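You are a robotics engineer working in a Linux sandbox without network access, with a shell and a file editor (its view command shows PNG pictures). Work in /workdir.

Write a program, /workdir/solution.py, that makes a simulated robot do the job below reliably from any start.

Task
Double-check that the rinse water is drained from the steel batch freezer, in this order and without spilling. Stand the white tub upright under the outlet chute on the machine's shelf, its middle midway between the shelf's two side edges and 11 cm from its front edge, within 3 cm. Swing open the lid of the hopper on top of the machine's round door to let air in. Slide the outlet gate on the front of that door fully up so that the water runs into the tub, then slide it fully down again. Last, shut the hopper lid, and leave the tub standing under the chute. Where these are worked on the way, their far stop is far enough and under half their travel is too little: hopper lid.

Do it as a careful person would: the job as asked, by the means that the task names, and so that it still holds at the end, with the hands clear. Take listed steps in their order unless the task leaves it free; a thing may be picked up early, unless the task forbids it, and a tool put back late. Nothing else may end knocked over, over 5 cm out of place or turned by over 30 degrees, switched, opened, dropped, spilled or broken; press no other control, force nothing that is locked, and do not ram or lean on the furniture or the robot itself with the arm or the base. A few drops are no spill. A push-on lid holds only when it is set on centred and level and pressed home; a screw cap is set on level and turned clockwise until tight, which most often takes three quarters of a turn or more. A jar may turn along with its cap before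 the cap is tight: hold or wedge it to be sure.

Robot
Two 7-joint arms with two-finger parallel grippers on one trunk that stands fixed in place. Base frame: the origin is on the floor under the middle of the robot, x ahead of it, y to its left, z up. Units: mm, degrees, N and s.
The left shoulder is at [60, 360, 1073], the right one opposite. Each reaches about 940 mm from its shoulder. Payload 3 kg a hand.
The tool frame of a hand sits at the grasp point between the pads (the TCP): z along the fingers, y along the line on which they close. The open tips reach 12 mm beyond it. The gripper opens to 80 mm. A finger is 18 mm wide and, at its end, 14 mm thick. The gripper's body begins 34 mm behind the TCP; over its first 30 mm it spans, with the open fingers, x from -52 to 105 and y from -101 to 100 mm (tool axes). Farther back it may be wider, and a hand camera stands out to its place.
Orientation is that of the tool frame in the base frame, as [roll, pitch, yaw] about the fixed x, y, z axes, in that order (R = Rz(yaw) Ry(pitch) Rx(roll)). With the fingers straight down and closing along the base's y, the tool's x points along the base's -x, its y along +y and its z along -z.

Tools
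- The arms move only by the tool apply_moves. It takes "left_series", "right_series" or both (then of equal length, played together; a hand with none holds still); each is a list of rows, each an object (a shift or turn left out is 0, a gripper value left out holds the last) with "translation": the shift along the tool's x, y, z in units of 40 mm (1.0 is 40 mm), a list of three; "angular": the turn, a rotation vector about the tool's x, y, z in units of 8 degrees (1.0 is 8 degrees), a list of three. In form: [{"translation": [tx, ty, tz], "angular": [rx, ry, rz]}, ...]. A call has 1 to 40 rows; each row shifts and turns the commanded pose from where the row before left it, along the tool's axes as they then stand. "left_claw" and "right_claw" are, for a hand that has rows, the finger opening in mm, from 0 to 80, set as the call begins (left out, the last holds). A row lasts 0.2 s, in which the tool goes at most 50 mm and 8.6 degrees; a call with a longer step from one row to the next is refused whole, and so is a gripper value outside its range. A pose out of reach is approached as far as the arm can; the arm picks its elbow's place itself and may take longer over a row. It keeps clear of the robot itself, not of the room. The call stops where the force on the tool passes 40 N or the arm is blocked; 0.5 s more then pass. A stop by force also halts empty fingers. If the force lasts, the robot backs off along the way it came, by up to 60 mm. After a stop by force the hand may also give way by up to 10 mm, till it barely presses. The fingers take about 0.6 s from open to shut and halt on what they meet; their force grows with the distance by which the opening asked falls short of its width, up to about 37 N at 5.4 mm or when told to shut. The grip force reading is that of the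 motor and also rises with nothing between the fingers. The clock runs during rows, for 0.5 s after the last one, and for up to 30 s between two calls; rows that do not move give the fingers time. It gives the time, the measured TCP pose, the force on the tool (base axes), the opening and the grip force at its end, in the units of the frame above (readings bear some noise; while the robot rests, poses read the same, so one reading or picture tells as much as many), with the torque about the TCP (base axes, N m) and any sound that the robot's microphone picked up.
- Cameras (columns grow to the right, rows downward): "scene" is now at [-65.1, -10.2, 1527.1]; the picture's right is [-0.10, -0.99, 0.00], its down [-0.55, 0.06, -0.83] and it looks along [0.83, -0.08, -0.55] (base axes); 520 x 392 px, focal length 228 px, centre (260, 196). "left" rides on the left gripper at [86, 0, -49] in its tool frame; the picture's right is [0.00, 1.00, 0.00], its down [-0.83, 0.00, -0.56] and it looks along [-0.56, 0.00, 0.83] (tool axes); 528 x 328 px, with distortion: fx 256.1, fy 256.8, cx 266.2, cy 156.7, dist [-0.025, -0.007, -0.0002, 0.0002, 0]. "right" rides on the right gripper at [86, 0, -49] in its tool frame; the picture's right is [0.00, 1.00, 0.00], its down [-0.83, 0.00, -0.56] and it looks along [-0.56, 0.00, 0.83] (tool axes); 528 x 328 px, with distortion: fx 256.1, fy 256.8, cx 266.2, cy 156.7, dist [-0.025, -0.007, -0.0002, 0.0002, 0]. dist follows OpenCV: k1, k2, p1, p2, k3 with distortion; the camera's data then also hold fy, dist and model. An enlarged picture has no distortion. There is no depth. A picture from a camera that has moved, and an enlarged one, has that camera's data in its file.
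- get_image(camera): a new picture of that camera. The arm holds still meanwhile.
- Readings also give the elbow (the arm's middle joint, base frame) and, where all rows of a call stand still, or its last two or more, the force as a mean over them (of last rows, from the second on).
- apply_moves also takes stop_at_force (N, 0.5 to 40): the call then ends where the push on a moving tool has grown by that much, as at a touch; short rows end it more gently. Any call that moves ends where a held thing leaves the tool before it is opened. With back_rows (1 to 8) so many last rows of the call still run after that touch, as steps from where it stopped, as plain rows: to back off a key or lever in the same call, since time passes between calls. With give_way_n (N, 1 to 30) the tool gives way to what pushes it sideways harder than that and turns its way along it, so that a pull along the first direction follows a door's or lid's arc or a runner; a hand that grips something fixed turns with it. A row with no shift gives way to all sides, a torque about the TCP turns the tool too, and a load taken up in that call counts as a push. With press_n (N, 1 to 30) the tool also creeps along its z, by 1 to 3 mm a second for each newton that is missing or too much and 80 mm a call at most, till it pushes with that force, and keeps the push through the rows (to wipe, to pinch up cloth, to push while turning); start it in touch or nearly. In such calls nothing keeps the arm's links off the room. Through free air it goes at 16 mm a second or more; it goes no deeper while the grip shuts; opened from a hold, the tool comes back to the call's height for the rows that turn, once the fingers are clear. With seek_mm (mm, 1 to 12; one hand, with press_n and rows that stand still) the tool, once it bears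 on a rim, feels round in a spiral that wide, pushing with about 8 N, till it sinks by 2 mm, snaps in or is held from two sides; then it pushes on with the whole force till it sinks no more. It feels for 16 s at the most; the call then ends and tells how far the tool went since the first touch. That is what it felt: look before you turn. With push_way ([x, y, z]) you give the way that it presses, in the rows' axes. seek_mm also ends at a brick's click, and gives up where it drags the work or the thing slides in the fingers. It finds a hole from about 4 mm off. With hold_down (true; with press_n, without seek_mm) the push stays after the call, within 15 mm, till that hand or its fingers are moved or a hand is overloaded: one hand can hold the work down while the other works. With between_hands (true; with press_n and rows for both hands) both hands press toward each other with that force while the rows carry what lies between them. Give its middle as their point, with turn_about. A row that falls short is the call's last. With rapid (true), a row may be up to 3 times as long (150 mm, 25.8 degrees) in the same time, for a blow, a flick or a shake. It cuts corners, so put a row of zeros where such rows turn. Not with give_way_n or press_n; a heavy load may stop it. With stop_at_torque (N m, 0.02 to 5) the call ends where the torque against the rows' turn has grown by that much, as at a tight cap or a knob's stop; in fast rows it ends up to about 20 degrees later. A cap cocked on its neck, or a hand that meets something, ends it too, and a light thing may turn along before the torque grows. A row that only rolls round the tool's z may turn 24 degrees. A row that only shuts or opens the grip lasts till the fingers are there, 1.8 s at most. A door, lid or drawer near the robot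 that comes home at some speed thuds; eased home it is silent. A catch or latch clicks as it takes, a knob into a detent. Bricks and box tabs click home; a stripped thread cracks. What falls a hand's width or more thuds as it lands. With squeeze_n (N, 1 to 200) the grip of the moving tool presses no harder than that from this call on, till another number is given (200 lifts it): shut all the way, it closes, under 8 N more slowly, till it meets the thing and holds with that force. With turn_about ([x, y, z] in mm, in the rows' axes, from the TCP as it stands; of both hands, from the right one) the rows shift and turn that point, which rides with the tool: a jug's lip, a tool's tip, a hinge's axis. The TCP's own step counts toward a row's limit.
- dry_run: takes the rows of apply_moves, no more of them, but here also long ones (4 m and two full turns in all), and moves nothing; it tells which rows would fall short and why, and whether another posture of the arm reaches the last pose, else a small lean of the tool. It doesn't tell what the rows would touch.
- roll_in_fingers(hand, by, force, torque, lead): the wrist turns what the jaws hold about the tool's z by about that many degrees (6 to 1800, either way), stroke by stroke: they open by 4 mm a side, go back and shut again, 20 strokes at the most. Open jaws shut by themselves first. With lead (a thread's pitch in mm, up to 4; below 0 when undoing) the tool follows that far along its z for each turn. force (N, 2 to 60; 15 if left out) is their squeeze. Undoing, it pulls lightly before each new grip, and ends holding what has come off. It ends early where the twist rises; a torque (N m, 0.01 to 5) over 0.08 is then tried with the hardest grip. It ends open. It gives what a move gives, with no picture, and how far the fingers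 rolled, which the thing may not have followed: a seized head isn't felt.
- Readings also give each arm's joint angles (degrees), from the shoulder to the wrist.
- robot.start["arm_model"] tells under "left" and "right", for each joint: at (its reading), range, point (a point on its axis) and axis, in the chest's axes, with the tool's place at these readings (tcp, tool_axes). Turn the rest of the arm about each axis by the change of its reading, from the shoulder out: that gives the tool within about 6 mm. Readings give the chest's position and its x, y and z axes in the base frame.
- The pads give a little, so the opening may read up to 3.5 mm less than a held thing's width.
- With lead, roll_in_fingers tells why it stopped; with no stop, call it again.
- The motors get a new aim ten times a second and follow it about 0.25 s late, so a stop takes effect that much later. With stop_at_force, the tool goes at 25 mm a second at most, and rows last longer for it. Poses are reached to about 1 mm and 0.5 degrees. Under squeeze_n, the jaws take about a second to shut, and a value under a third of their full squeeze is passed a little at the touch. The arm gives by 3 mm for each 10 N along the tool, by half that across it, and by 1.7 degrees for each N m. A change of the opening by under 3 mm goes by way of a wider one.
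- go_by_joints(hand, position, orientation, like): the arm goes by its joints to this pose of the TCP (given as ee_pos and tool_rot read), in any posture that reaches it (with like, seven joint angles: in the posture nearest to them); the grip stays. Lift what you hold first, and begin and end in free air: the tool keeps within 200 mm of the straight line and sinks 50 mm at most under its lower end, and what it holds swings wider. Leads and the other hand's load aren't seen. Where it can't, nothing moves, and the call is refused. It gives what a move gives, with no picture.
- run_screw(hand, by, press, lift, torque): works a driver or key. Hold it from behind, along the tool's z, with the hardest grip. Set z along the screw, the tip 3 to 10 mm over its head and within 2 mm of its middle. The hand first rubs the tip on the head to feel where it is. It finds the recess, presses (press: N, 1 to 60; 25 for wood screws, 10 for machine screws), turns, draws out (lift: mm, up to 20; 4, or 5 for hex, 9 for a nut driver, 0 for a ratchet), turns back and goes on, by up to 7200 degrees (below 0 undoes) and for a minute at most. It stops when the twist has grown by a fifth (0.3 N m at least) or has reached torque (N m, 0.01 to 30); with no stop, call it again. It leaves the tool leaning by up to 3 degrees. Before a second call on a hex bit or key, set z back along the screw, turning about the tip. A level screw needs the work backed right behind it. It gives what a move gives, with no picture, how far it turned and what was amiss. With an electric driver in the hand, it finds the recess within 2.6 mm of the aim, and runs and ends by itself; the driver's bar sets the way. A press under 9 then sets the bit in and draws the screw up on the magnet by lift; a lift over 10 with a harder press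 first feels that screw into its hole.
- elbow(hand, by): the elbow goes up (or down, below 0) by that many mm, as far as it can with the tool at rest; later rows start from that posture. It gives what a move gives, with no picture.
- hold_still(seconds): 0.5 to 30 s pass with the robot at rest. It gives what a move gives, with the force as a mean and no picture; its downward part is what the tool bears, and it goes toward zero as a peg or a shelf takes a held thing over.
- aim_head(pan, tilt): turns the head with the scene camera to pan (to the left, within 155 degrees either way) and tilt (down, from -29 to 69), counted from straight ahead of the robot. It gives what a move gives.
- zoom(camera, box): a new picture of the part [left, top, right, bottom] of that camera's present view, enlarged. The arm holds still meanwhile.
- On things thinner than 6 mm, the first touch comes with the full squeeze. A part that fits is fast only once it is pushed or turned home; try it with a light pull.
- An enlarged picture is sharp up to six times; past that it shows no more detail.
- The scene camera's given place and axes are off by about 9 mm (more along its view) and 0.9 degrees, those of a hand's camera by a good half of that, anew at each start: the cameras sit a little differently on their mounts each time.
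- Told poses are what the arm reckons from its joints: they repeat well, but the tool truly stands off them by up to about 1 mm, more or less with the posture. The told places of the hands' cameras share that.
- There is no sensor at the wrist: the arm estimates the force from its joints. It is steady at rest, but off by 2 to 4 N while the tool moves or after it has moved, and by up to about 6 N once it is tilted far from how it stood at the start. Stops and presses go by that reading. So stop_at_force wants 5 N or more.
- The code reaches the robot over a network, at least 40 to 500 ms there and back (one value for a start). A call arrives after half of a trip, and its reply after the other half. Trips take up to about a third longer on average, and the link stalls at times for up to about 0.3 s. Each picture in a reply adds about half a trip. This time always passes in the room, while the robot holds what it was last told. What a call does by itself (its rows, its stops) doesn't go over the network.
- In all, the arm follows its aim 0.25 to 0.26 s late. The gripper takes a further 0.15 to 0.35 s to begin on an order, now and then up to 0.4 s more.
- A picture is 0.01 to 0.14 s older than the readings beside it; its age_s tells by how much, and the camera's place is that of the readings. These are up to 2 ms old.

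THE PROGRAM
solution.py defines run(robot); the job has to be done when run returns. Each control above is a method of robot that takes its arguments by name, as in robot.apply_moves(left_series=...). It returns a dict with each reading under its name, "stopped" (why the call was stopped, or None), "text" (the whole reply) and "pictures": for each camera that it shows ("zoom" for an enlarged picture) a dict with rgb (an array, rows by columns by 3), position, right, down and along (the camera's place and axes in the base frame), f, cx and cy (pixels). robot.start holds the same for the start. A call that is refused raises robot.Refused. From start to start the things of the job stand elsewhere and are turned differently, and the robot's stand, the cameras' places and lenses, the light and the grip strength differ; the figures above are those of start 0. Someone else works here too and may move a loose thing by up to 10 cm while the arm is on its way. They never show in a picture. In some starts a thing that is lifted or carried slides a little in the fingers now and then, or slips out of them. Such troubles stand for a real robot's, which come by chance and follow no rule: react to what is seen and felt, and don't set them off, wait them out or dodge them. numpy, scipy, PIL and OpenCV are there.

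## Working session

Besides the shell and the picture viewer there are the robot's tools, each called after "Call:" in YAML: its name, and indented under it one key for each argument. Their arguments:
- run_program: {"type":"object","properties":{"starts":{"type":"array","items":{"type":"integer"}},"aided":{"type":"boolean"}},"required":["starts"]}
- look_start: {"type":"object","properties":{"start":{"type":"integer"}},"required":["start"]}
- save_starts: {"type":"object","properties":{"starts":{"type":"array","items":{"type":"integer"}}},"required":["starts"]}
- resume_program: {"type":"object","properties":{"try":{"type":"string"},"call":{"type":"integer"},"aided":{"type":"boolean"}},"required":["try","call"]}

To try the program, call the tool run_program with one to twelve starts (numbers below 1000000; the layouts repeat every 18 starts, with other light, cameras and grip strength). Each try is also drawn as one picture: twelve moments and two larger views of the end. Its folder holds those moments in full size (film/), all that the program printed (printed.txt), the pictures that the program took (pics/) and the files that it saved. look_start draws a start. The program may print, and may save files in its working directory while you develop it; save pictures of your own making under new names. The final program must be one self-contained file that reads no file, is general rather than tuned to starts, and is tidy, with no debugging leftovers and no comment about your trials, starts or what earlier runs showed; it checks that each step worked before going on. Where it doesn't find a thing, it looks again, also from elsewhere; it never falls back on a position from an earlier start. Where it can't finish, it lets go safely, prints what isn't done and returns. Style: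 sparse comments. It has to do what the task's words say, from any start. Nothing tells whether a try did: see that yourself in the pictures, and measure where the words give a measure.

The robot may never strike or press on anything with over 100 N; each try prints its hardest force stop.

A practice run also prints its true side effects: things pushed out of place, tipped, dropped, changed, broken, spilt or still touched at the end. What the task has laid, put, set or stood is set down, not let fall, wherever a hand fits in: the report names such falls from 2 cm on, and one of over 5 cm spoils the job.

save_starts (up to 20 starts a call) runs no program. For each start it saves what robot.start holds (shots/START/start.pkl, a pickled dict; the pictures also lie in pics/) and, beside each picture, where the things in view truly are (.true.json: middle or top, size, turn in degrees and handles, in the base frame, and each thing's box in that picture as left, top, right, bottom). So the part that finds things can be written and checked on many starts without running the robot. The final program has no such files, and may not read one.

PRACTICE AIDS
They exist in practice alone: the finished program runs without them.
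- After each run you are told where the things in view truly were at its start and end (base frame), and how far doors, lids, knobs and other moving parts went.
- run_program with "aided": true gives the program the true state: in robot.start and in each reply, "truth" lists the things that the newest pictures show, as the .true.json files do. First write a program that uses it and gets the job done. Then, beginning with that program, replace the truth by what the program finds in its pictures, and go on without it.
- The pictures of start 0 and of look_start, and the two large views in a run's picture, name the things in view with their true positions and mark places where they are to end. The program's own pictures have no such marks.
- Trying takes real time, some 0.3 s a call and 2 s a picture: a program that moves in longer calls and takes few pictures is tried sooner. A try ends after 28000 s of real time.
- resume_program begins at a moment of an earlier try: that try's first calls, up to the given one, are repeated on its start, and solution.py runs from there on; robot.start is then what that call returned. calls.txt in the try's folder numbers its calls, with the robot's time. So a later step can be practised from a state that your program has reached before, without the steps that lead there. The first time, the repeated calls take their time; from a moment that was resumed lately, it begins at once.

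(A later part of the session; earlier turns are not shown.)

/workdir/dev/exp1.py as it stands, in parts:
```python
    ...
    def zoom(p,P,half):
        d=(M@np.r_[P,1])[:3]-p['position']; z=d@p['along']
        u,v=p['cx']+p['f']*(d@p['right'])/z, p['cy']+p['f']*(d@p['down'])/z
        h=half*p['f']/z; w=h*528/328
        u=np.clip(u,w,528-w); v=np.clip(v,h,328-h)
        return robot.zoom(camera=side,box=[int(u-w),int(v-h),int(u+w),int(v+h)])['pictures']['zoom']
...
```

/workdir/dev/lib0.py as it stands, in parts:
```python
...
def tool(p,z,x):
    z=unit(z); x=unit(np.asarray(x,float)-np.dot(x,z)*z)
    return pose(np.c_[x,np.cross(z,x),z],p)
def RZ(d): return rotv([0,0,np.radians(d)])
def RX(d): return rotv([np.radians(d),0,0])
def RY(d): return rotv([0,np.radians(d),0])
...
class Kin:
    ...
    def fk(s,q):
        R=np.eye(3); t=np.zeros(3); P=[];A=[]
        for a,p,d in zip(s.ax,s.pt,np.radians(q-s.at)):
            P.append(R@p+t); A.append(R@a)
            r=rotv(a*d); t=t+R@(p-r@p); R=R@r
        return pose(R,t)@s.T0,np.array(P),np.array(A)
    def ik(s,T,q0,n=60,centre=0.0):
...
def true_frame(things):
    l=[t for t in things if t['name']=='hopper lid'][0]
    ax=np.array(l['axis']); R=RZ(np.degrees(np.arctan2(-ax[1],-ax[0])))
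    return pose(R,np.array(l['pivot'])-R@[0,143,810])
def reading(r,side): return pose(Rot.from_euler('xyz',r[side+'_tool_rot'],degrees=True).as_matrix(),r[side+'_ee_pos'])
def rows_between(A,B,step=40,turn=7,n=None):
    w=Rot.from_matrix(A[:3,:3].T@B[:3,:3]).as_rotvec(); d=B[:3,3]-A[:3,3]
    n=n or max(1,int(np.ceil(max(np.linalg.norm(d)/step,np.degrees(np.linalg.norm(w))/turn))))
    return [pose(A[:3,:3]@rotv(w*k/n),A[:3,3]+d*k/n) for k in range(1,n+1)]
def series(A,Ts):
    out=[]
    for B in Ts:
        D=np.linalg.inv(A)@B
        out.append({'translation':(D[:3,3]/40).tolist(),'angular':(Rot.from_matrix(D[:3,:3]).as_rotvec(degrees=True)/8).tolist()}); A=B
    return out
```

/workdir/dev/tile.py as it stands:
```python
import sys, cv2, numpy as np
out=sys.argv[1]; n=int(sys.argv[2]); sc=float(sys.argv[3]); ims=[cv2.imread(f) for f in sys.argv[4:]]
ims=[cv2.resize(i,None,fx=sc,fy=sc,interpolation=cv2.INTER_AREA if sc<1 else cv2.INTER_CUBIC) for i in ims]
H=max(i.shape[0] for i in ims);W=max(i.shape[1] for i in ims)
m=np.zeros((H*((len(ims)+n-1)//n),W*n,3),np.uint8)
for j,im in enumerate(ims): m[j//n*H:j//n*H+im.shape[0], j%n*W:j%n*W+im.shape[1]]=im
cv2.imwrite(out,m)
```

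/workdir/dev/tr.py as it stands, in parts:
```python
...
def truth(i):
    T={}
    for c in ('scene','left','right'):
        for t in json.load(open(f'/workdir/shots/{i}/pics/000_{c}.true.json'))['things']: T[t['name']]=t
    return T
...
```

View /workdir/dev/a.png

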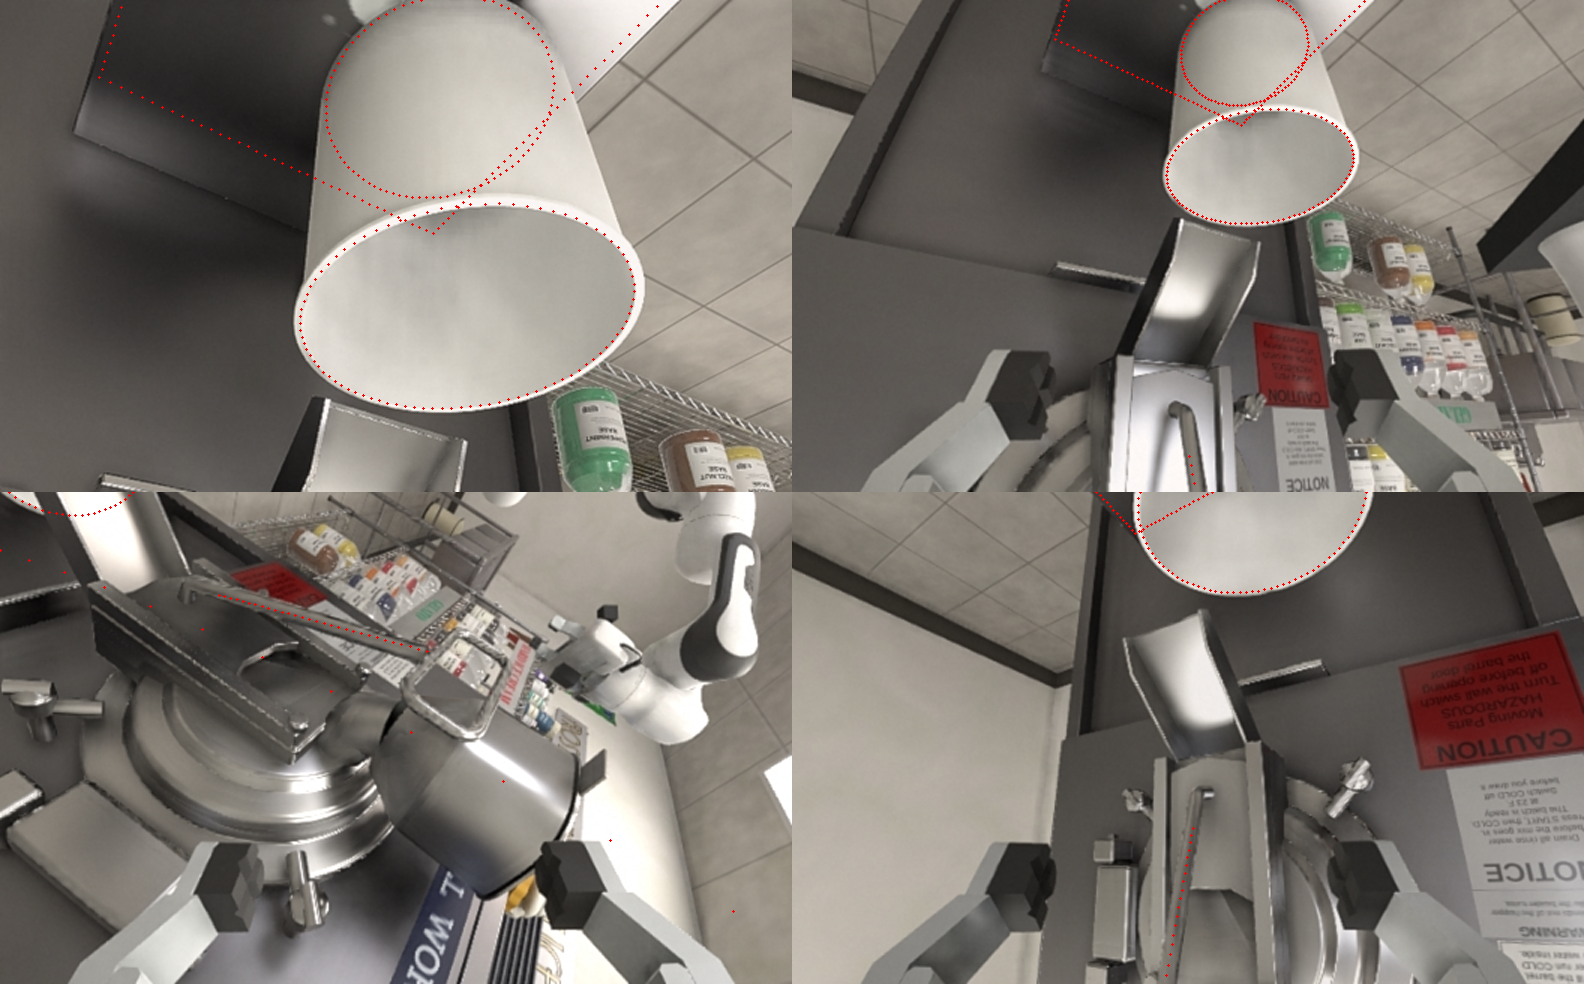

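View /workdir/dev/b.png

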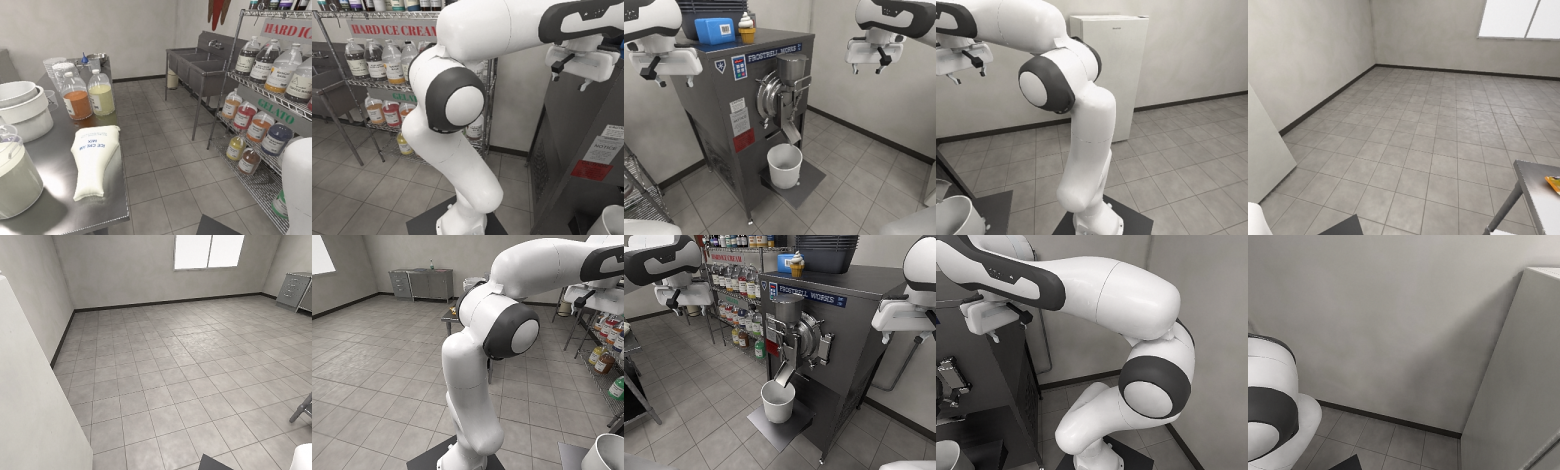

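```bash
cd /workdir; cat > dev/help.py <<'E'

class X:
    def __init__(s,robot,side=None):
        np.set_printoptions(precision=1,suppress=True,linewidth=160)
        s.robot=robot; s.r=robot.start; s.M=true_frame(s.r['truth']); s.Mi=np.linalg.inv(s.M)
        s.side=side or ('right' if s.M[1,1]>-0.2 else 'left')
    def here(s): return s.Mi@reading(s.r,s.side)
    def now(s,r=None): return {t['name'][:6]:t['now'] for t in (r or s.r).get('truth',[]) if t['name'] in('hopper lid','outlet gate')}
    def show(s,tag):
        r=s.r
        if tag: print(tag,np.round(r[s.side+'_joint angles']).astype(int),s.here()[:3,3],'F',s.Mi[:3,:3]@r[s.side+'_force'],r[s.side+'_width'],r['stopped'] or '',list(s.now().values()),r['clock'],[v for k,v in r.items() if 'sound' in k or 'hear' in k] or '')
    def path(s,Ts,claw=None,tag='',**k):
        if claw is not None: k[s.side+'_claw']=claw
        s.r=s.robot.apply_moves(**{s.side+'_series':series(s.here(),Ts)},**k); s.show(tag); return s.r
    def go(s,T,step=40,**k): return s.path(rows_between(s.here(),T,step),**k)
    def still(s,n=4,**k): return s.path([s.here()]*n,**k)
    def tub(s): 
        t=[t for t in s.robot.get_image(camera='scene')['truth'] if 'white ice' in t['name']][0]
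        return (s.Mi@np.r_[t['centre'],1])[:3],t['tilt']
def lid(a,back=0,p0=35):
    p=np.array([0,143,810])+RX(-a)@[0,-145,0]; R=RX(-p0*max(0,1-a/100)); z=R@[0,1,0]
    return tool(p-z*(4+back),z,R@[0,0,-1])
E
cat > dev/exp4.py <<'E'

def run(robot):
    x=X(robot)
    x.go(lid(0,80),claw=50,tag='pre'); x.go(lid(0),step=15); x.still(claw=0,squeeze_n=10,tag='grip')
    a0=0
    for a in (102,97,93,83,78,73):
        x.path([lid(b) for b in np.linspace(a0,a,int(abs(a-a0)/4)+2)[1:]],tag=f'a{a}'); a0=a
        x.still(claw=45); x.r=robot.hold_still(seconds=3); now=x.now(robot.get_image(camera='scene'))['hopper']; print('released',now)
        if a==102: x.go(lid(a,100)); robot.get_image(camera='scene'); robot.get_image(camera='right'); x.go(lid(a),step=15)
        if abs(now-a)>2:
            if now<60: break
            a0=now; x.go(lid(a0),step=15)
        x.still(claw=0,squeeze_n=10)
E
cat dev/lib0.py dev/help.py dev/exp4.py > solution.py
```

```text
(no output)
```

Call:
run_program:
  starts: [0]
  aided: true

```text
start 0: the program ran to its end; ended at 80 s after 36 calls; force stops 0; side effects: hopper lid is still touched; picture: runs/006_start0/film.png
truly, at the start (base frame, mm): short white ice cream tub middle [561.0, 83.0, 638.0], turned 39.0 degrees; batch freezer shelf top [589.0, -2.0, 530.0], turned -45.0 degrees; hopper lid middle [641.0, 50.0, 1340.0], turned to -0.0 degrees (shut 0.0, open 102.0); outlet gate middle [635.0, 43.0, 1074.0], slid to -0.0 (shut 0.0, open 62.0); upper left door latch middle [608.0, 189.0, 1229.0], turned to -0.0 degrees (shut 0.0, open 110.0); blue pack of wipes middle [678.0, 391.0, 1439.0], turned -35.0 degrees; model ice cream cone middle [704.0, 264.0, 1450.0], turned -45.0 degrees
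truly, at the end (base frame, mm): short white ice cream tub middle [561.0, 83.0, 638.0], turned 39.0 degrees; batch freezer shelf top [589.0, -2.0, 530.0], turned -45.0 degrees; hopper lid middle [649.0, 57.0, 1377.0], turned to 32.8 degrees (shut 0.0, open 102.0); outlet gate middle [634.0, 43.0, 1074.0], slid to -0.0 (shut 0.0, open 62.0); model ice cream cone middle [704.0, 264.0, 1450.0], turned -45.0 degrees; upper left door latch middle [608.0, 189.0, 1229.0], turned to -0.0 degrees (shut 0.0, open 110.0); blue pack of wipes middle [678.0, 391.0, 1439.0], turned -35.0 degrees; barrel door middle [692.0, 93.0, 1098.0], turned to 0.2 degrees (shut 0.0, open 100.0); grey gelato pan middle [873.0, 451.0, 1493.0], turned -45.0 degrees; grey gelato pan middle [873.0, 451.0, 1507.0], turned -45.0 degrees; grey gelato pan middle [873.0, 451.0, 1480.0], turned -45.0 degrees; grey gelato pan middle [873.0, 451.0, 1520.0], turned -45.0 degrees; grey gelato pan middle [873.0, 451.0, 1466.0], turned -45.0 degrees; grey gelato pan middle [873.0, 451.0, 1534.0], turned -45.0 degrees; grey gelato pan middle [873.0, 451.0, 1453.0], turned -45.0 degrees; grey gelato pan middle [873.0, 451.0, 1547.0], turned -45.0 degrees
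truly, parts that move: hopper lid turns from 0 (shut) to 102 (open) degrees: -0 at the start, -0 to 102 on the way, 32.8 at the end; outlet gate slides from 0 (shut) to 62 (open) mm: -0 at the start, -0 to -0 on the way, -0 at the end; upper left door latch turns from 0 (shut) to 110 (open) degrees: -0 at the start, -0 to -0 on the way, -0 at the end; barrel door turns from 0 (shut) to 100 (open) degrees: 0 at the start, 0 to 0.3 on the way, 0.2 at the end; lower right door latch turns from 0 (shut) to 110 (open) degrees: 0 at the start, 0 to 0 on the way, 0 at the end; lower left door latch turns from 0 (shut) to 110 (open) degrees: -0 at the start, -0 to -0 on the way, -0 at the end
pre [ 25 -22   6 117  25  33 -29] [  0.1 -71.1 857.8] F [ 2.5 -0.6  2.2] 50.0  [-0.0, -0.0] 2.9 
grip [ 26 -11   8 113  25  25 -29] [ -1.1  -5.2 812.8] F [ 0.1 -2.3  1.5] 32.1  [0.0, -0.0] 8.1 
a102 [ 30  26  14  63  39   3 -45] [ -1.1 166.8 952.1] F [-3.1 -5.1 -1.3] 32.1  [102.0, -0.0] 14.2 
released 102.0
a97 [ 28  23  16  67  37   3 -43] [ -1.1 157.4 953. ] F [-3.8  1.1 -0.7] 31.9  [97.0, -0.0] 30.1 
released 96.9
a93 [ 28  20  15  70  37   5 -42] [ -1.1 147.  954.2] F [-2.8  1.6 -0.3] 32.1  [92.7, -0.0] 41.1 
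released 92.6
a83 [ 26  14  15  77  38   6 -42] [ -1.2 121.6 954. ] F [-6.4  1.6  1.8] 32.1  [82.3, -0.0] 51.9 
released 82.0
a78 [ 27  11  13  80  36   9 -39] [ -1.3 110.  952.2] F [-6.   2.1  2. ] 32.1  [77.4, -0.0] 62.5 
released 77.3
a73 [ 26   8  13  84  36  10 -39] [ -0.8  97.2 949.4] F [-8.1  3.1  1.2] 31.9  [72.4, -0.0] 73.1 
released 32.8
```

```bash
cd /workdir; cat > dev/exp5.py <<'E'

def pitched(p,deg): R=RX(-deg); return tool(p,R@[0,1,0],R@[0,0,-1])
def run(robot):
    x=X(robot); sg=1 if x.side=='right' else -1
    def pics(): robot.get_image(camera=x.side); robot.get_image(camera='scene')
    x.go(pitched([-100,-200,600],60),claw=70,tag='via')
    c,_=x.tub(); g=np.array([c[0]-107,c[1],201])
    x.go(pitched([-130,-170,330],75),tag='front'); pics()
    x.go(pitched(g+[-40,-10,40],75),tag='hover'); pics()
    c,_=x.tub(); print(c); g=np.array([c[0]-107,c[1],201])
    x.go(pitched(g+[0,-8,34],75),step=15); x.go(pitched(g,75),step=5,stop_at_force=8,tag='down')
    x.still(claw=0,squeeze_n=200,tag='grip'); print(x.tub()); g=x.here()[:3,3]
    x.go(pitched(g+[0,0,10],75),step=4,tag='lift'); print(x.tub()); pics()
    e=np.array([-107,-50,g[2]])
    x.go(pitched(e+[0,0,10],75),step=12,tag='carry'); print(x.tub())
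    x.go(pitched(e,75),step=3,tag='set'); print(x.tub())
    x.still(claw=60,tag='open'); x.go(pitched(e+[0,-10,45],75),step=15); print(x.tub()); x.go(pitched([-130,-200,330],75)); pics()
    x.go(pitched([0,-150,600],45))
    x.go(lid(0,80),claw=50,tag='pre'); x.go(lid(0),step=15); x.still(claw=0,squeeze_n=10,tag='grip')
    x.path([lid(b) for b in np.linspace(0,102,27)[1:]],tag='open'); x.still(claw=45); x.go(lid(102,120)); pics()
    x.go(pitched([60*sg,-120,880],20))
    G=lambda h,b=0: pitched(np.array([60*sg,-1,700+h])-RX(-25)@[0,b,0],25)
    x.go(G(0,80),claw=30,tag='pre'); pics(); x.go(G(0),step=5,stop_at_force=8,tag='in'); x.still(claw=0,squeeze_n=200,tag='grip'); pics()
    for h in (10,40,66): x.go(G(h),step=5,tag=f'up{h}')
    def z():
        p=robot.start['pictures']['scene']; d=(x.M@[0,-20,230,1])[:3]-p['position']; k=d@p['along']
        u,v=p['cx']+p['f']*(d@p['right'])/k, p['cy']+p['f']*(d@p['down'])/k
        robot.zoom(camera='scene',box=[int(u-60),int(v-45),int(u+60),int(v+45)])
    for t in (.5,1,2,4,8,15):
        z(); x.r=robot.hold_still(seconds=t); x.show('wait')
    z(); pics()
    for h in (30,-4): x.go(G(h),step=5,tag=f'down{h}')
    x.still(claw=30); x.go(G(0,100),step=15,tag='out'); x.go(pitched([0,-120,880],20))
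    x.go(lid(102,80),claw=45); x.go(lid(102),step=15); x.still(claw=0,squeeze_n=10,tag='grip')
    x.path([lid(b) for b in np.linspace(102,0,35)[1:]],tag='shut'); x.still(claw=50); x.go(lid(0,100),tag='end'); pics()
E
cat dev/lib0.py dev/help.py dev/exp5.py > solution.py
```

```text
(no output)
```

Call:
run_program:
  starts: [7]
  aided: true

```text
start 7: the program ran to its end; ended at 136 s after 75 calls; force stops 0; side effects: none; picture: runs/007_start7/film.png
truly, at the start (base frame, mm): short white ice cream tub middle [651.0, -59.0, 638.0], turned 116.0 degrees; hopper lid middle [677.0, -56.0, 1340.0], turned to -0.0 degrees (shut 0.0, open 102.0); outlet gate middle [670.0, -63.0, 1074.0], slid to -0.0 (shut 0.0, open 62.0); cold key middle [597.0, 173.0, 1300.0], slid to -0.0 (shut 0.0, open 2.0); faster key middle [597.0, 173.0, 1319.0], slid to -0.0 (shut 0.0, open 2.0); green start key middle [597.0, 173.0, 1282.0], slid to -0.0 (shut 0.0, open 2.0); slower key middle [611.0, 159.0, 1319.0], slid to -0.0 (shut 0.0, open 2.0); blue pack of wipes middle [694.0, 266.0, 1439.0], turned -35.0 degrees; upper left door latch middle [643.0, 83.0, 1229.0], turned to -0.0 degrees (shut 0.0, open 110.0); upper right door latch middle [815.0, -89.0, 1229.0], turned to 0.0 degrees (shut 0.0, open 110.0); model ice cream cone middle [720.0, 139.0, 1450.0], turned -45.0 degrees; barrel door middle [728.0, -12.0, 1098.0], turned to 0.0 degrees (shut 0.0, open 100.0)
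truly, at the end (base frame, mm): short white ice cream tub middle [590.0, -137.0, 638.0], turned 120.0 degrees; hopper lid middle [676.0, -57.0, 1340.0], turned to -0.0 degrees (shut 0.0, open 102.0); outlet gate middle [669.0, -64.0, 1074.0], slid to -0.0 (shut 0.0, open 62.0); cold key middle [597.0, 173.0, 1300.0], slid to -0.0 (shut 0.0, open 2.0); faster key middle [597.0, 173.0, 1319.0], slid to -0.0 (shut 0.0, open 2.0); green start key middle [597.0, 173.0, 1282.0], slid to -0.0 (shut 0.0, open 2.0); temperature key middle [611.0, 159.0, 1300.0], slid to -0.0 (shut 0.0, open 2.0); slower key middle [611.0, 159.0, 1319.0], slid to -0.0 (shut 0.0, open 2.0); red stop key middle [611.0, 159.0, 1282.0], slid to -0.0 (shut 0.0, open 2.0); blue pack of wipes middle [694.0, 266.0, 1439.0], turned -35.0 degrees; upper right door latch middle [815.0, -89.0, 1229.0], turned to 0.0 degrees (shut 0.0, open 110.0); upper left door latch middle [643.0, 83.0, 1229.0], turned to -0.0 degrees (shut 0.0, open 110.0); model ice cream cone middle [720.0, 139.0, 1450.0], turned -45.0 degrees; barrel door middle [727.0, -14.0, 1098.0], turned to 0.5 degrees (shut 0.0, open 100.0)
truly, parts that move: hopper lid turns from 0 (shut) to 102 (open) degrees: -0 at the start, -0 to 102 on the way, -0 at the end; outlet gate slides from 0 (shut) to 62 (open) mm: -0 at the start, -0 to 62 on the way, -0 at the end; cold key slides from 0 (shut) to 2 (open) mm: -0 at the start, -0 to -0 on the way, -0 at the end; faster key slides from 0 (shut) to 2 (open) mm: -0 at the start, -0 to -0 on the way, -0 at the end; green start key slides from 0 (shut) to 2 (open) mm: -0 at the start, -0 to -0 on the way, -0 at the end; slower key slides from 0 (shut) to 2 (open) mm: -0 at the start, -0 to -0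 on the way, -0 at the end; upper left door latch turns from 0 (shut) to 110 (open) degrees: -0 at the start, -0 to -0 on the way, -0 at the end; upper right door latch turns from 0 (shut) to 110 (open) degrees: 0 at the start, 0 to 0 on the way, 0 at the end
ry [ 27  36   8 133  20  -4 -32] [-107.3  -50.1  210.2] F [ 1.5 -0.4  2.3] 4.2  [-0.0, -0.0] 19.5 
(array([ -7.1, -45.1, 112. ]), 3)
set [ 28  38   8 132  20  -4 -32] [-105.8  -50.3  200.8] F [ 0.9 -0.4  2.7] 4.8  [-0.0, -0.0] 21.4 
(array([ -1.4, -45.1, 108. ]), 0)
open [ 28  38   7 132  20  -4 -32] [-106.6  -49.9  200.6] F [0.9 0.9 2.2] 59.7  [-0.0, -0.0] 24.1 
(array([ -3.5, -44.4, 108. ]), 0)
pre [  0 -24  13 115  44  45 -50] [ -0.1 -70.3 857.7] F [2.5 0.2 1.7] 49.6  [-0.0, -0.0] 32.8 
grip [  2 -14  18 113  44  35 -51] [ -0.1  -5.2 812. ] F [3.7 2.5 2.6] 32.0  [-0.0, -0.0] 37.4 
open [ 12  20  25  69  61  10 -69] [ -0.2 168.4 952. ] F [3.9 0.4 6.1] 32.0  [102.0, -0.0] 43.4 
pre [-10 -20  19 128  80  36 -88] [ 59.2 -74.6 734.2] F [ 1.5 -0.6  2.6] 29.8  [102.0, -0.0] 52.3 
in [ -7  -6  24 119  83  27 -92] [ 60.6  -0.5 699.7] F [ 1.8 -1.   0.9] 29.8  [102.0, -0.0] 57.1 
grip [ -7  -6  24 119  83  27 -92] [ 58.9  -0.3 699.6] F [-0.5 -0.6  1.5] 9.2  [102.0, -0.0] 59.0 
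up10 [ -7  -7  24 119  82  26 -90] [ 59.   -0.3 703.5] F [ -3.4  -1.4 -11.1] 9.2  [102.0, 4.1] 61.1 
up40 [ -7  -8  24 117  76  28 -84] [ 59.9  -0.9 739.7] F [-0.3  0.3 -9.4] 9.4  [102.0, 39.9] 63.5 
up66 [ -8  -9  24 115  72  30 -79] [ 60.   -1.2 762.1] F [ -1.7  -0.4 -23.1] 9.4  [102.0, 62.0] 65.5 
wait [ -8  -9  24 115  72  30 -79] [ 60.   -1.2 762.1] F [ -1.1  -0.4 -22.4] 9.4  [102.0, 62.0] 67.0 
wait [ -8  -9  24 115  72  30 -79] [ 60.2  -1.2 762.3] F [ -1.3  -0.6 -22.7] 9.4  [102.0, 62.0] 69.2 
wait [ -8  -9  24 115  72  30 -79] [ 60.3  -1.3 762.4] F [ -1.6  -0.6 -22.1] 9.4  [102.0, 62.0] 72.2 
wait [ -8  -9  24 115  72  30 -79] [ 60.5  -1.6 762.7] F [ -1.6  -0.6 -21.3] 9.4  [102.0, 62.0] 77.3 
wait [ -8  -9  24 115  72  30 -79] [ 60.6  -1.7 763.1] F [ -2.1  -2.8 -21.2] 9.4  [102.0, 62.0] 86.4 
wait [ -8  -9  24 115  72  30 -79] [ 60.9  -2.2 763.6] F [ -0.6  -3.2 -19.2] 9.4  [102.0, 62.0] 102.5 
down30 [ -7  -9  23 116  76  28 -85] [ 61.   -1.9 746.9] F [ 1.1 -0.5  7.7] 9.5  [102.0, 45.1] 105.8 
down-4 [ -6  -7  23 119  84  26 -93] [ 61.   -2.  701.7] F [ 0.7 -0.7 15.3] 9.4  [102.0, -0.0] 108.7 ['thud']
out [ -8 -22  17 130  80  36 -90] [ 59.9 -89.9 729.2] F [2.3 1.3 2.3] 29.9  [102.0, 0.0] 113.7 
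grip [ 10  20  28  69  60   9 -69] [ -0.2 169.4 951.8] F [ 1.6 -1.1  3. ] 32.0  [102.0, -0.0] 124.2 
shut [  0 -14  19 113  45  36 -51] [  1.1  -5.4 812.7] F [4.5 2.  5.8] 32.1  [0.7, -0.0] 131.7 
end [ -3 -26  14 116  46  48 -51] [ -0.3 -86.4 870.1] F [1.  0.3 1.9] 50.2  [-0.0, -0.0] 135.0
```

```bash
cd /workdir; head -14 runs/007_start7/printed.txt | cut -c1-170; python3 dev/tile.py dev/a.png 4 0.72 $(ls runs/007_start7/pics/*_right.png | tail -n +2 | head -8) $(ls runs/007_start7/pics/*_zoom.png) $(ls runs/007_start7/pics/*_scene.png | tail -2 | head -1)
```

```text
via [ 23 -44   2 159  18  39 -32] [ -99.8 -200.4  600. ] F [ 1.8 -0.1  2.3] 70.0  [-0.0, -0.0] 2.2 
front [ 34   3   4 160  32   3 -39] [-130.3 -169.   330.2] F [2.7 1.7 2.5] 70.0  [-0.0, -0.0] 4.8 
hover [ 47  38  -5 118  21  10 -22] [-163.2   43.9  241.6] F [ 0.8 -0.4  3.1] 70.0  [-0.0, -0.0] 7.5 
[-55.9 -34.5 108. ]
down [ 39  38   4 131  23  -3 -27] [-162.4  -34.5  200.3] F [3.  2.4 0.4] 70.0  [-0.0, -0.0] 12.8 
grip [ 39  38   3 131  23  -3 -27] [-162.4  -34.5  200.5] F [3.3 2.4 0.5] 4.8  [-0.0, -0.0] 15.1 
(array([-58.7, -28.8, 108. ]), 0)
lift [ 38  36   4 132  23  -4 -27] [-162.9  -34.2  210.4] F [3.4 0.4 0.5] 4.2  [-0.0, -0.0] 16.8 
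(array([-63.6, -29.5, 112. ]), 3)
carry [ 27  36   8 133  20  -4 -32] [-107.3  -50.1  210.2] F [ 1.5 -0.4  2.3] 4.2  [-0.0, -0.0] 19.5 
(array([ -7.1, -45.1, 112. ]), 3)
set [ 28  38   8 132  20  -4 -32] [-105.8  -50.3  200.8] F [ 0.9 -0.4  2.7] 4.8  [-0.0, -0.0] 21.4 
(array([ -1.4, -45.1, 108. ]), 0)
open [ 28  38   7 132  20  -4 -32] [-106.6  -49.9  200.6] F [0.9 0.9 2.2] 59.7  [-0.0, -0.0] 24.1 
```

View /workdir/dev/a.png

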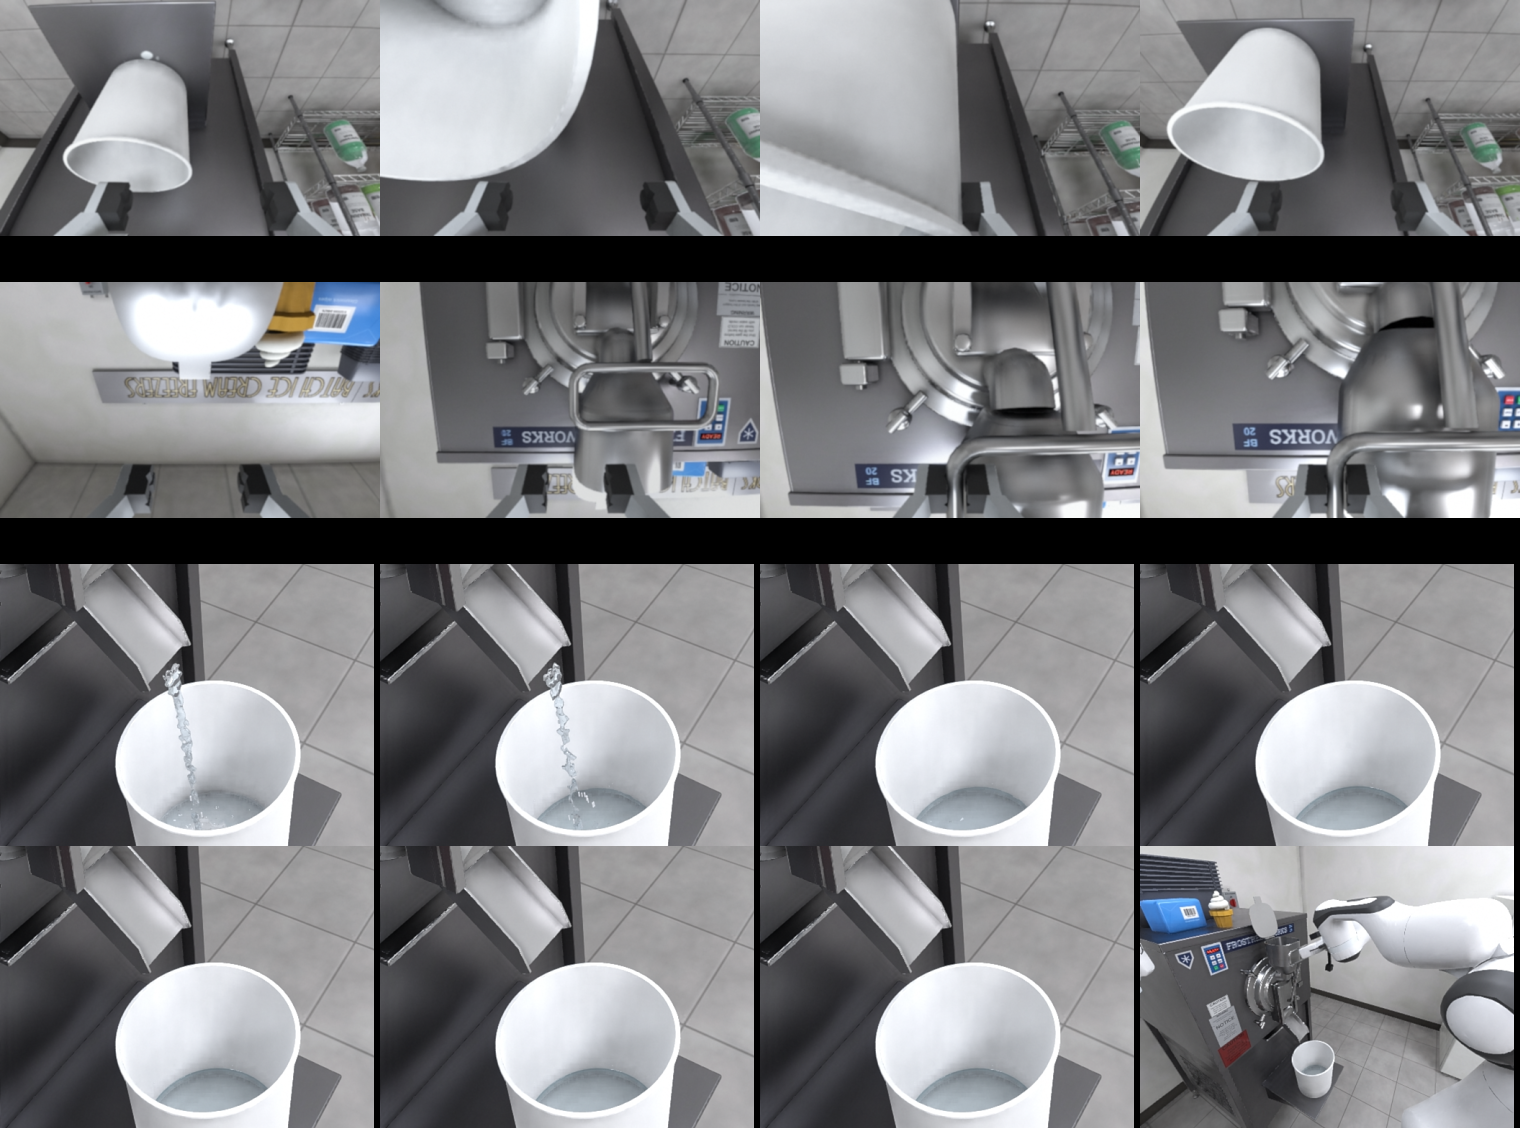

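```bash
cd /workdir; cat > dev/t2.py <<'E'
import sys; sys.path.insert(0,'dev')
from lib0 import *; from tr import truth
np.set_printoptions(precision=0,suppress=True,linewidth=160)
def lid(a,back=0,p0=35,p1=0,yaw=0,ahead=4):
    p=np.array([0,143,810])+RX(-a)@[0,-145,0]; R=RZ(-yaw)@RX(-(p0+(p1-p0)*min(1,a/100))); z=R@[0,1,0]
    return tool(p-z*(ahead+back),z,R@[0,0,-1])
seen=set()
for i in range(18):
    s=pickle.load(open(f'shots/{i}/start.pkl','rb')); T=truth(i); M=true_frame(list(T.values())); Mi=np.linalg.inv(M)
    key=tuple(np.round(M[:2,3]/5))
    c=T.get('model ice cream cone'); 
    if key in seen: continue
    seen.add(key)
    for side in ('right','left'):
        K=Kin(s,side); sh=(Mi@np.r_[K.pt[0],1])[:3]; out=[]
        for yaw in (0,10,20):
          yaw*=-np.sign(sh[0])
          for p1 in (0,-10):
            q=K.at; best=0
            for B in rows_between(K.fk(q)[0],M@lid(0,80,yaw=yaw)): q,e=K.ik(B,q,n=14,centre=0.1)
            for a in list(range(0,84,6))+list(range(84,114,2)):
                q,e=K.ik(M@lid(a,p1=p1,yaw=yaw),q,n=25,centre=0.0)
                if e<0.5 and q[3]>34: best=a; qb=q
                elif a>60: break
            out.append(best)
        print(i,side,sh,out,qb,(Mi@np.r_[c['centre'],1])[:2] if c else '')
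E
python3 dev/t2.py
```

```text
0 right [-121. -627.  543.] [112, 112, 112, 112, 112, 112] [  17.   38.   34.   45. -108.   16.   84.] [-107.  270.]
0 left [-630. -118.  543.] [112, 112, 112, 112, 112, 112] [-87. -40.  80.  88. -56.  22.  93.] [-107.  270.]
1 right [-170. -627.  543.] [112, 112, 112, 112, 112, 112] [ 22.  42.  18.  37. -87.   7.  74.] [-71. 213.]
1 left [-680. -118.  543.] [18, 112, 112, 112, 112, 112] [  -0.   18.   38.   74. -112.   62.   94.] [-71. 213.]
3 right [-271. -627.  543.] [102, 102, 104, 102, 106, 104] [28. 46. -6. 38. -2. -4.  6.] 
3 left [-780. -118.  543.] [0, 0, 0, 0, 0, 0] [28. 46. -6. 38. -2. -4.  6.] 
7 right [-221. -577.  543.] [112, 112, 112, 112, 112, 98] [  25.   22.   -6.   56. -114.   -5.  117.] [-107.  243.]
7 left [-730.  -68.  543.] [0, 0, 0, 0, 112, 112] [  18.   27.   27.   61. -111.   66.   89.] [-107.  243.]
10 right [-171. -677.  543.] [94, 94, 94, 94, 92, 92] [ 27.  41.   6.  38. -57.   7.  53.] [-65. 212.]
10 left [-680. -168.  543.] [0, 0, 112, 112, 112, 112] [   3.   21.   30.   68. -111.   56.   93.] [-65. 212.]
11 right [ 292. -555.  543.] [112, 112, 112, 112, 112, 112] [   5.   33.   15.   48. -102.   -3.   95.] 
11 left [-428. -555.  543.] [94, 100, 100, 102, 102, 100] [ 18.  42.  22.  36. -90.  11.  73.] 
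12 right [-221. -627.  543.] [110, 110, 112, 110, 112, 110] [ 29.  45.  -8.  36. -39.  -1.  45.] [-45. 214.]
12 left [-731. -118.  543.] [0, 0, 0, 0, 112, 112] [  16.   30.   25.   55. -110.   61.   88.] [-45. 214.]
13 right [-171. -577.  543.] [112, 112, 112, 112, 112, 112] [  -7.   32.   57.   62. -124.   16.   95.] [-107.  253.]
13 left [-680.  -68.  543.] [6, 112, 112, 112, 112, 112] [   2.   16.   41.   77. -111.   67.   94.] [-107.  253.]
14 right [ 644. -118.  543.] [112, 112, 112, 112, 112, 112] [-91. -45.  79.  86. -45.  20.  87.] 
14 left [ 135. -627.  543.] [112, 112, 112, 112, 112, 112] [  17.   39.   33.   43. -106.   14.   82.] 
```

```bash
cd /workdir; cat > dev/exp6.py <<'E'

def pitched(p,deg): R=RX(-deg); return tool(p,R@[0,1,0],R@[0,0,-1])
def run(robot):
    x=X(robot)
    x.go(pitched([-100,-200,600],60),claw=70)
    for sg in (-1,1):
        x.go(pitched([sg*200,-170,300],75))
        for xx,y in ((135,15),(120,15),(107,-10),(107,15),(107,35),(107,55)):
            x.go(pitched([sg*170,y,234],75),step=25)
            x.go(pitched([sg*xx,y,234],75),step=5,stop_at_force=6); a=x.r['stopped']; h=x.here()[:3,3]
            if not a: x.go(pitched([sg*xx,y,290],75),step=3,stop_at_force=6)
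            print(sg*xx,y,'in' if a else 'up',x.here()[:3,3],bool(x.r['stopped']))
            if xx==107 and y==15:
                p=robot.start['pictures']['scene']; d=(x.M@[sg*60,0,320,1])[:3]-p['position']; k=d@p['along']
                u,v=p['cx']+p['f']*(d@p['right'])/k, p['cy']+p['f']*(d@p['down'])/k
                robot.zoom(camera='scene',box=[int(u-60),int(v-45),int(u+60),int(v+45)])
            x.go(pitched([x.here()[0,3],y,234],75),step=15)
        x.go(pitched([sg*200,0,240],75)); x.go(pitched([sg*200,-170,300],75))
E
cat dev/lib0.py dev/help.py dev/exp6.py > solution.py
```

```text
(no output)
```

Call:
run_program:
  starts: [4]
  aided: true

```text
start 4: the program ran to its end; ended at 91 s after 48 calls; force stops 4, the hardest at 45 N; side effects: none; picture: runs/008_start4/film.png
truly, at the start (base frame, mm): short white ice cream tub middle [571.0, 62.0, 638.0], turned -104.0 degrees; batch freezer shelf top [589.0, -2.0, 530.0], turned -45.0 degrees; hopper lid middle [641.0, 50.0, 1340.0], turned to -0.0 degrees (shut 0.0, open 102.0); outlet gate middle [635.0, 43.0, 1074.0], slid to -0.0 (shut 0.0, open 62.0); upper left door latch middle [608.0, 189.0, 1229.0], turned to -0.0 degrees (shut 0.0, open 110.0); blue pack of wipes middle [655.0, 335.0, 1439.0], turned -35.0 degrees; model ice cream cone middle [680.0, 208.0, 1450.0], turned -45.0 degrees
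truly, at the end (base frame, mm): short white ice cream tub middle [571.0, 62.0, 638.0], turned -104.0 degrees; batch freezer shelf top [589.0, -2.0, 530.0], turned -45.0 degrees; hopper lid middle [641.0, 50.0, 1340.0], turned to -0.0 degrees (shut 0.0, open 102.0); outlet gate middle [635.0, 43.0, 1074.0], slid to -0.0 (shut 0.0, open 62.0); upper left door latch middle [608.0, 189.0, 1229.0], turned to -0.0 degrees (shut 0.0, open 110.0); blue pack of wipes middle [655.0, 335.0, 1439.0], turned -35.0 degrees; model ice cream cone middle [680.0, 208.0, 1450.0], turned -45.0 degrees
truly, parts that move: hopper lid turns from 0 (shut) to 102 (open) degrees: -0 at the start, -0 to -0 on the way, -0 at the end; outlet gate slides from 0 (shut) to 62 (open) mm: -0 at the start, -0 to -0 on the way, -0 at the end; upper left door latch turns from 0 (shut) to 110 (open) degrees: -0 at the start, -0 to -0 on the way, -0 at the end; barrel door turns from 0 (shut) to 100 (open) degrees: 0 at the start, 0 to 0.8 on the way, -0 at the end; lower left door latch turns from 0 (shut) to 110 (open) degrees: -0 at the start, -0 to -0 on the way, 0 at the end; lower right door latch turns from 0 (shut) to 110 (open) degrees: 0 at the start, 0 to 0 on the way, 0 at the end
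-135 15 up [-137.    13.3  233.7] True
-120 15 in [-137.7   15.3  234.3] True
-107 -10 up [-107.3   -9.2  289.2] False
-107 15 in [-137.    14.8  233.7] True
-107 35 in [-137.1   35.2  234.9] True
-107 55 in [-135.8   54.6  234.1] True
135 15 in [140.3  14.9 234.5] True
120 15 in [137.3  14.6 234.5] True
107 -10 up [106.4 -10.5 289.3] False
107 15 in [107.3  15.  233.5] True
107 35 in [110.9  14.9 231.8] True
107 55 in [114.4  25.1 231.3] True
```

```bash
cd /workdir; python3 dev/tile.py dev/a.png 2 1.2 runs/008_start4/pics/*zoom.png; cat runs/008_start4/calls.txt | cut -c1-150 | sed -n 3,12p
```

```text
3 7.9 s apply_moves
4 10.2 s apply_moves
5 11.6 s apply_moves
6 12.7 s apply_moves
7 14.0 s apply_moves
8 16.5 s apply_moves
9 17.6 s apply_moves
10 18.8 s apply_moves
11 22.2 s apply_moves
12 26.9 s apply_moves
```

View /workdir/dev/a.png

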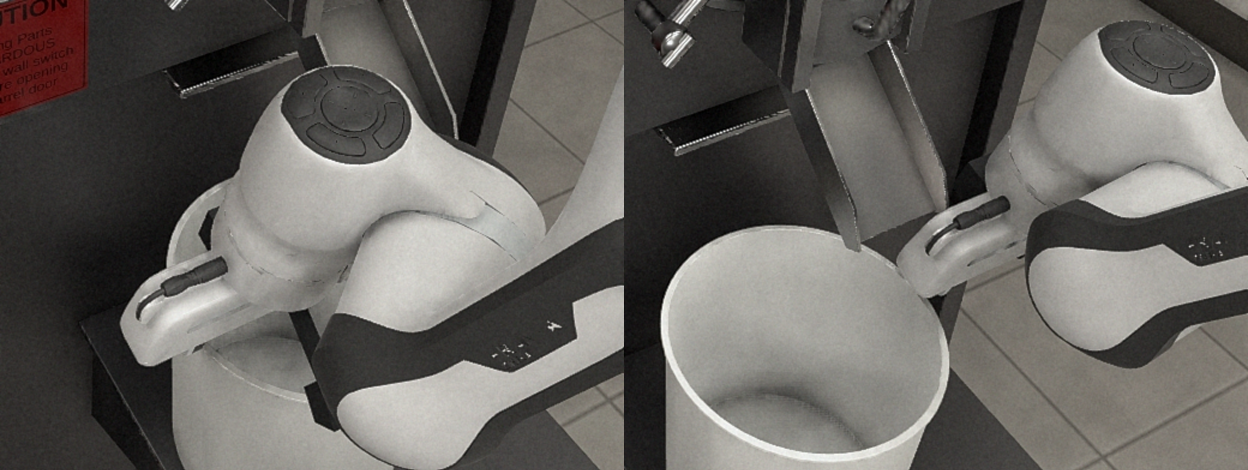

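```bash
cd /workdir; cat > dev/exp7.py <<'E'

def pitched(p,deg): R=RX(-deg); return tool(p,R@[0,1,0],R@[0,0,-1])
def run(robot):
    x=X(robot)
    x.go(pitched([-100,-200,600],60),claw=10)
    for sg in (-1,1):
        x.go(pitched([sg*150,-170,300],75)); x.go(pitched([sg*150,-100,250],75)); x.go(pitched([sg*150,40,250],75)); x.go(pitched([sg*150,40,203],75),step=10)
        for pitch,xx,y in ((75,107,25),(75,107,45),(75,125,35),(65,107,45),(85,107,25),(75,107,75)):
            x.go(pitched([sg*xx,y,203],pitch),step=5,stop_at_force=6); a=x.r['stopped']
            if not a: x.go(pitched([sg*xx,y,260],pitch),step=2,stop_at_force=6)
            print(pitch,sg*xx,y,'in' if a else 'up',x.here()[:3,3],bool(x.r['stopped']))
            x.go(pitched([x.here()[0,3],x.here()[1,3],203],pitch),step=10)
        x.go(pitched([sg*150,40,203],75),step=10); x.go(pitched([sg*150,40,250],75),step=10);x.go(pitched([sg*150,-170,300],75))
E
cat dev/lib0.py dev/help.py dev/exp7.py > solution.py
```

```text
(no output)
```

Call:
run_program:
  starts: [0]
  aided: true

```text
start 0: the program ran to its end; ended at 68 s after 42 calls; force stops 0; side effects: none; picture: runs/009_start0/film.png
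truly, at the start (base frame, mm): short white ice cream tub middle [561.0, 83.0, 638.0], turned 39.0 degrees; batch freezer shelf top [589.0, -2.0, 530.0], turned -45.0 degrees; hopper lid middle [641.0, 50.0, 1340.0], turned to -0.0 degrees (shut 0.0, open 102.0); outlet gate middle [635.0, 43.0, 1074.0], slid to -0.0 (shut 0.0, open 62.0); upper left door latch middle [608.0, 189.0, 1229.0], turned to -0.0 degrees (shut 0.0, open 110.0); blue pack of wipes middle [678.0, 391.0, 1439.0], turned -35.0 degrees; model ice cream cone middle [704.0, 264.0, 1450.0], turned -45.0 degrees
truly, at the end (base frame, mm): short white ice cream tub middle [561.0, 83.0, 638.0], turned 39.0 degrees; batch freezer shelf top [589.0, -2.0, 530.0], turned -45.0 degrees; hopper lid middle [641.0, 50.0, 1340.0], turned to -0.0 degrees (shut 0.0, open 102.0); outlet gate middle [635.0, 43.0, 1074.0], slid to -0.0 (shut 0.0, open 62.0); upper left door latch middle [608.0, 189.0, 1229.0], turned to -0.0 degrees (shut 0.0, open 110.0); lower right door latch middle [780.0, 17.0, 985.0], turned to 0.0 degrees (shut 0.0, open 110.0); blue pack of wipes middle [678.0, 391.0, 1439.0], turned -35.0 degrees; model ice cream cone middle [704.0, 264.0, 1450.0], turned -45.0 degrees; barrel door middle [692.0, 94.0, 1098.0], turned to -0.0 degrees (shut 0.0, open 100.0); lower left door latch middle [608.0, 189.0, 985.0], turned to -0.0 degrees (shut 0.0, open 110.0)
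truly, parts that move: hopper lid turns from 0 (shut) to 102 (open) degrees: -0 at the start, -0 to -0 on the way, -0 at the end; outlet gate slides from 0 (shut) to 62 (open) mm: -0 at the start, -0 to -0 on the way, -0 at the end; upper left door latch turns from 0 (shut) to 110 (open) degrees: -0 at the start, -0 to -0 on the way, -0 at the end; barrel door turns from 0 (shut) to 100 (open) degrees: 0 at the start, 0 to 0.8 on the way, -0 at the end; lower left door latch turns from 0 (shut) to 110 (open) degrees: -0 at the start, -0 to -0 on the way, -0 at the end; lower right door latch turns from 0 (shut) to 110 (open) degrees: 0 at the start, 0 to 0 on the way, 0 at the end
75 -107 25 in [-131.2   33.1  202.9] True
75 -107 45 in [-131.    33.6  203. ] True
75 -125 35 in [-130.7   33.9  203.2] True
65 -107 45 in [-131.    33.3  202.7] True
85 -107 25 in [-130.7   31.4  201.8] True
75 -107 75 in [-131.6   31.5  203.7] True
75 107 25 up [106.9  24.1 210.5] True
75 107 45 in [107.   34.3 202.3] True
75 125 35 up [124.7  34.9 203.6] True
65 107 45 up [107.1  45.  211.8] True
85 107 25 in [107.6  33.  201.7] True
75 107 75 in [107.1  28.  196.9] True
```

```bash
cd /workdir; cat > dev/exp8.py <<'E'

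def pitched(p,deg): R=RX(-deg); return tool(p,R@[0,1,0],R@[0,0,-1])
def rim(c,sd,up=0,out=0,pitch=55,lean=5):
    R=RY(sd*lean)@RX(-pitch)
    return tool([c[0]+sd*(107+out),c[1],207+up],R@[0,1,0],R@[0,0,-1])
def run(robot):
    x=X(robot)
    x.go(pitched([-100,-200,600],60),claw=80)
    for sd,goal in ((-1,(0,-50)),(-1,(-2,60)),(-1,(2,30)),(1,(2,75)),(1,(0,-50))):
        c,_=x.tub()
        x.go(rim((c[0],-170),sd,60,40),claw=80); x.go(rim(c,sd,34,40),step=15,stop_at_force=8,tag='hover')
        c,_=x.tub()
        x.go(rim(c,sd,34,24),step=15,stop_at_force=6); x.go(rim(c,sd,0,24),step=5,stop_at_force=6,tag='down'); x.go(rim(c,sd,0,0),step=5,stop_at_force=6,tag='in')
        print(c,x.tub())
        x.still(claw=0,squeeze_n=200,tag='grip'); print(x.tub())
        x.go(rim(c,sd,12),step=4,stop_at_force=10,tag='lift'); print(x.tub())
        x.go(rim(goal,sd,12),step=5,stop_at_force=10,tag='carry')
        x.go(rim(goal,sd,0),step=3); x.still(claw=80); x.go(rim(goal,sd,0,24),step=5,stop_at_force=6);x.go(rim(goal,sd,34,24),step=5,stop_at_force=6,tag='up'); print(goal,x.tub())
        x.go(rim(goal,sd,34,60)); x.go(rim((goal[0],-200),sd,60,60))
E
cat dev/lib0.py dev/help.py dev/exp8.py > solution.py
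```

```text
(no output)
```

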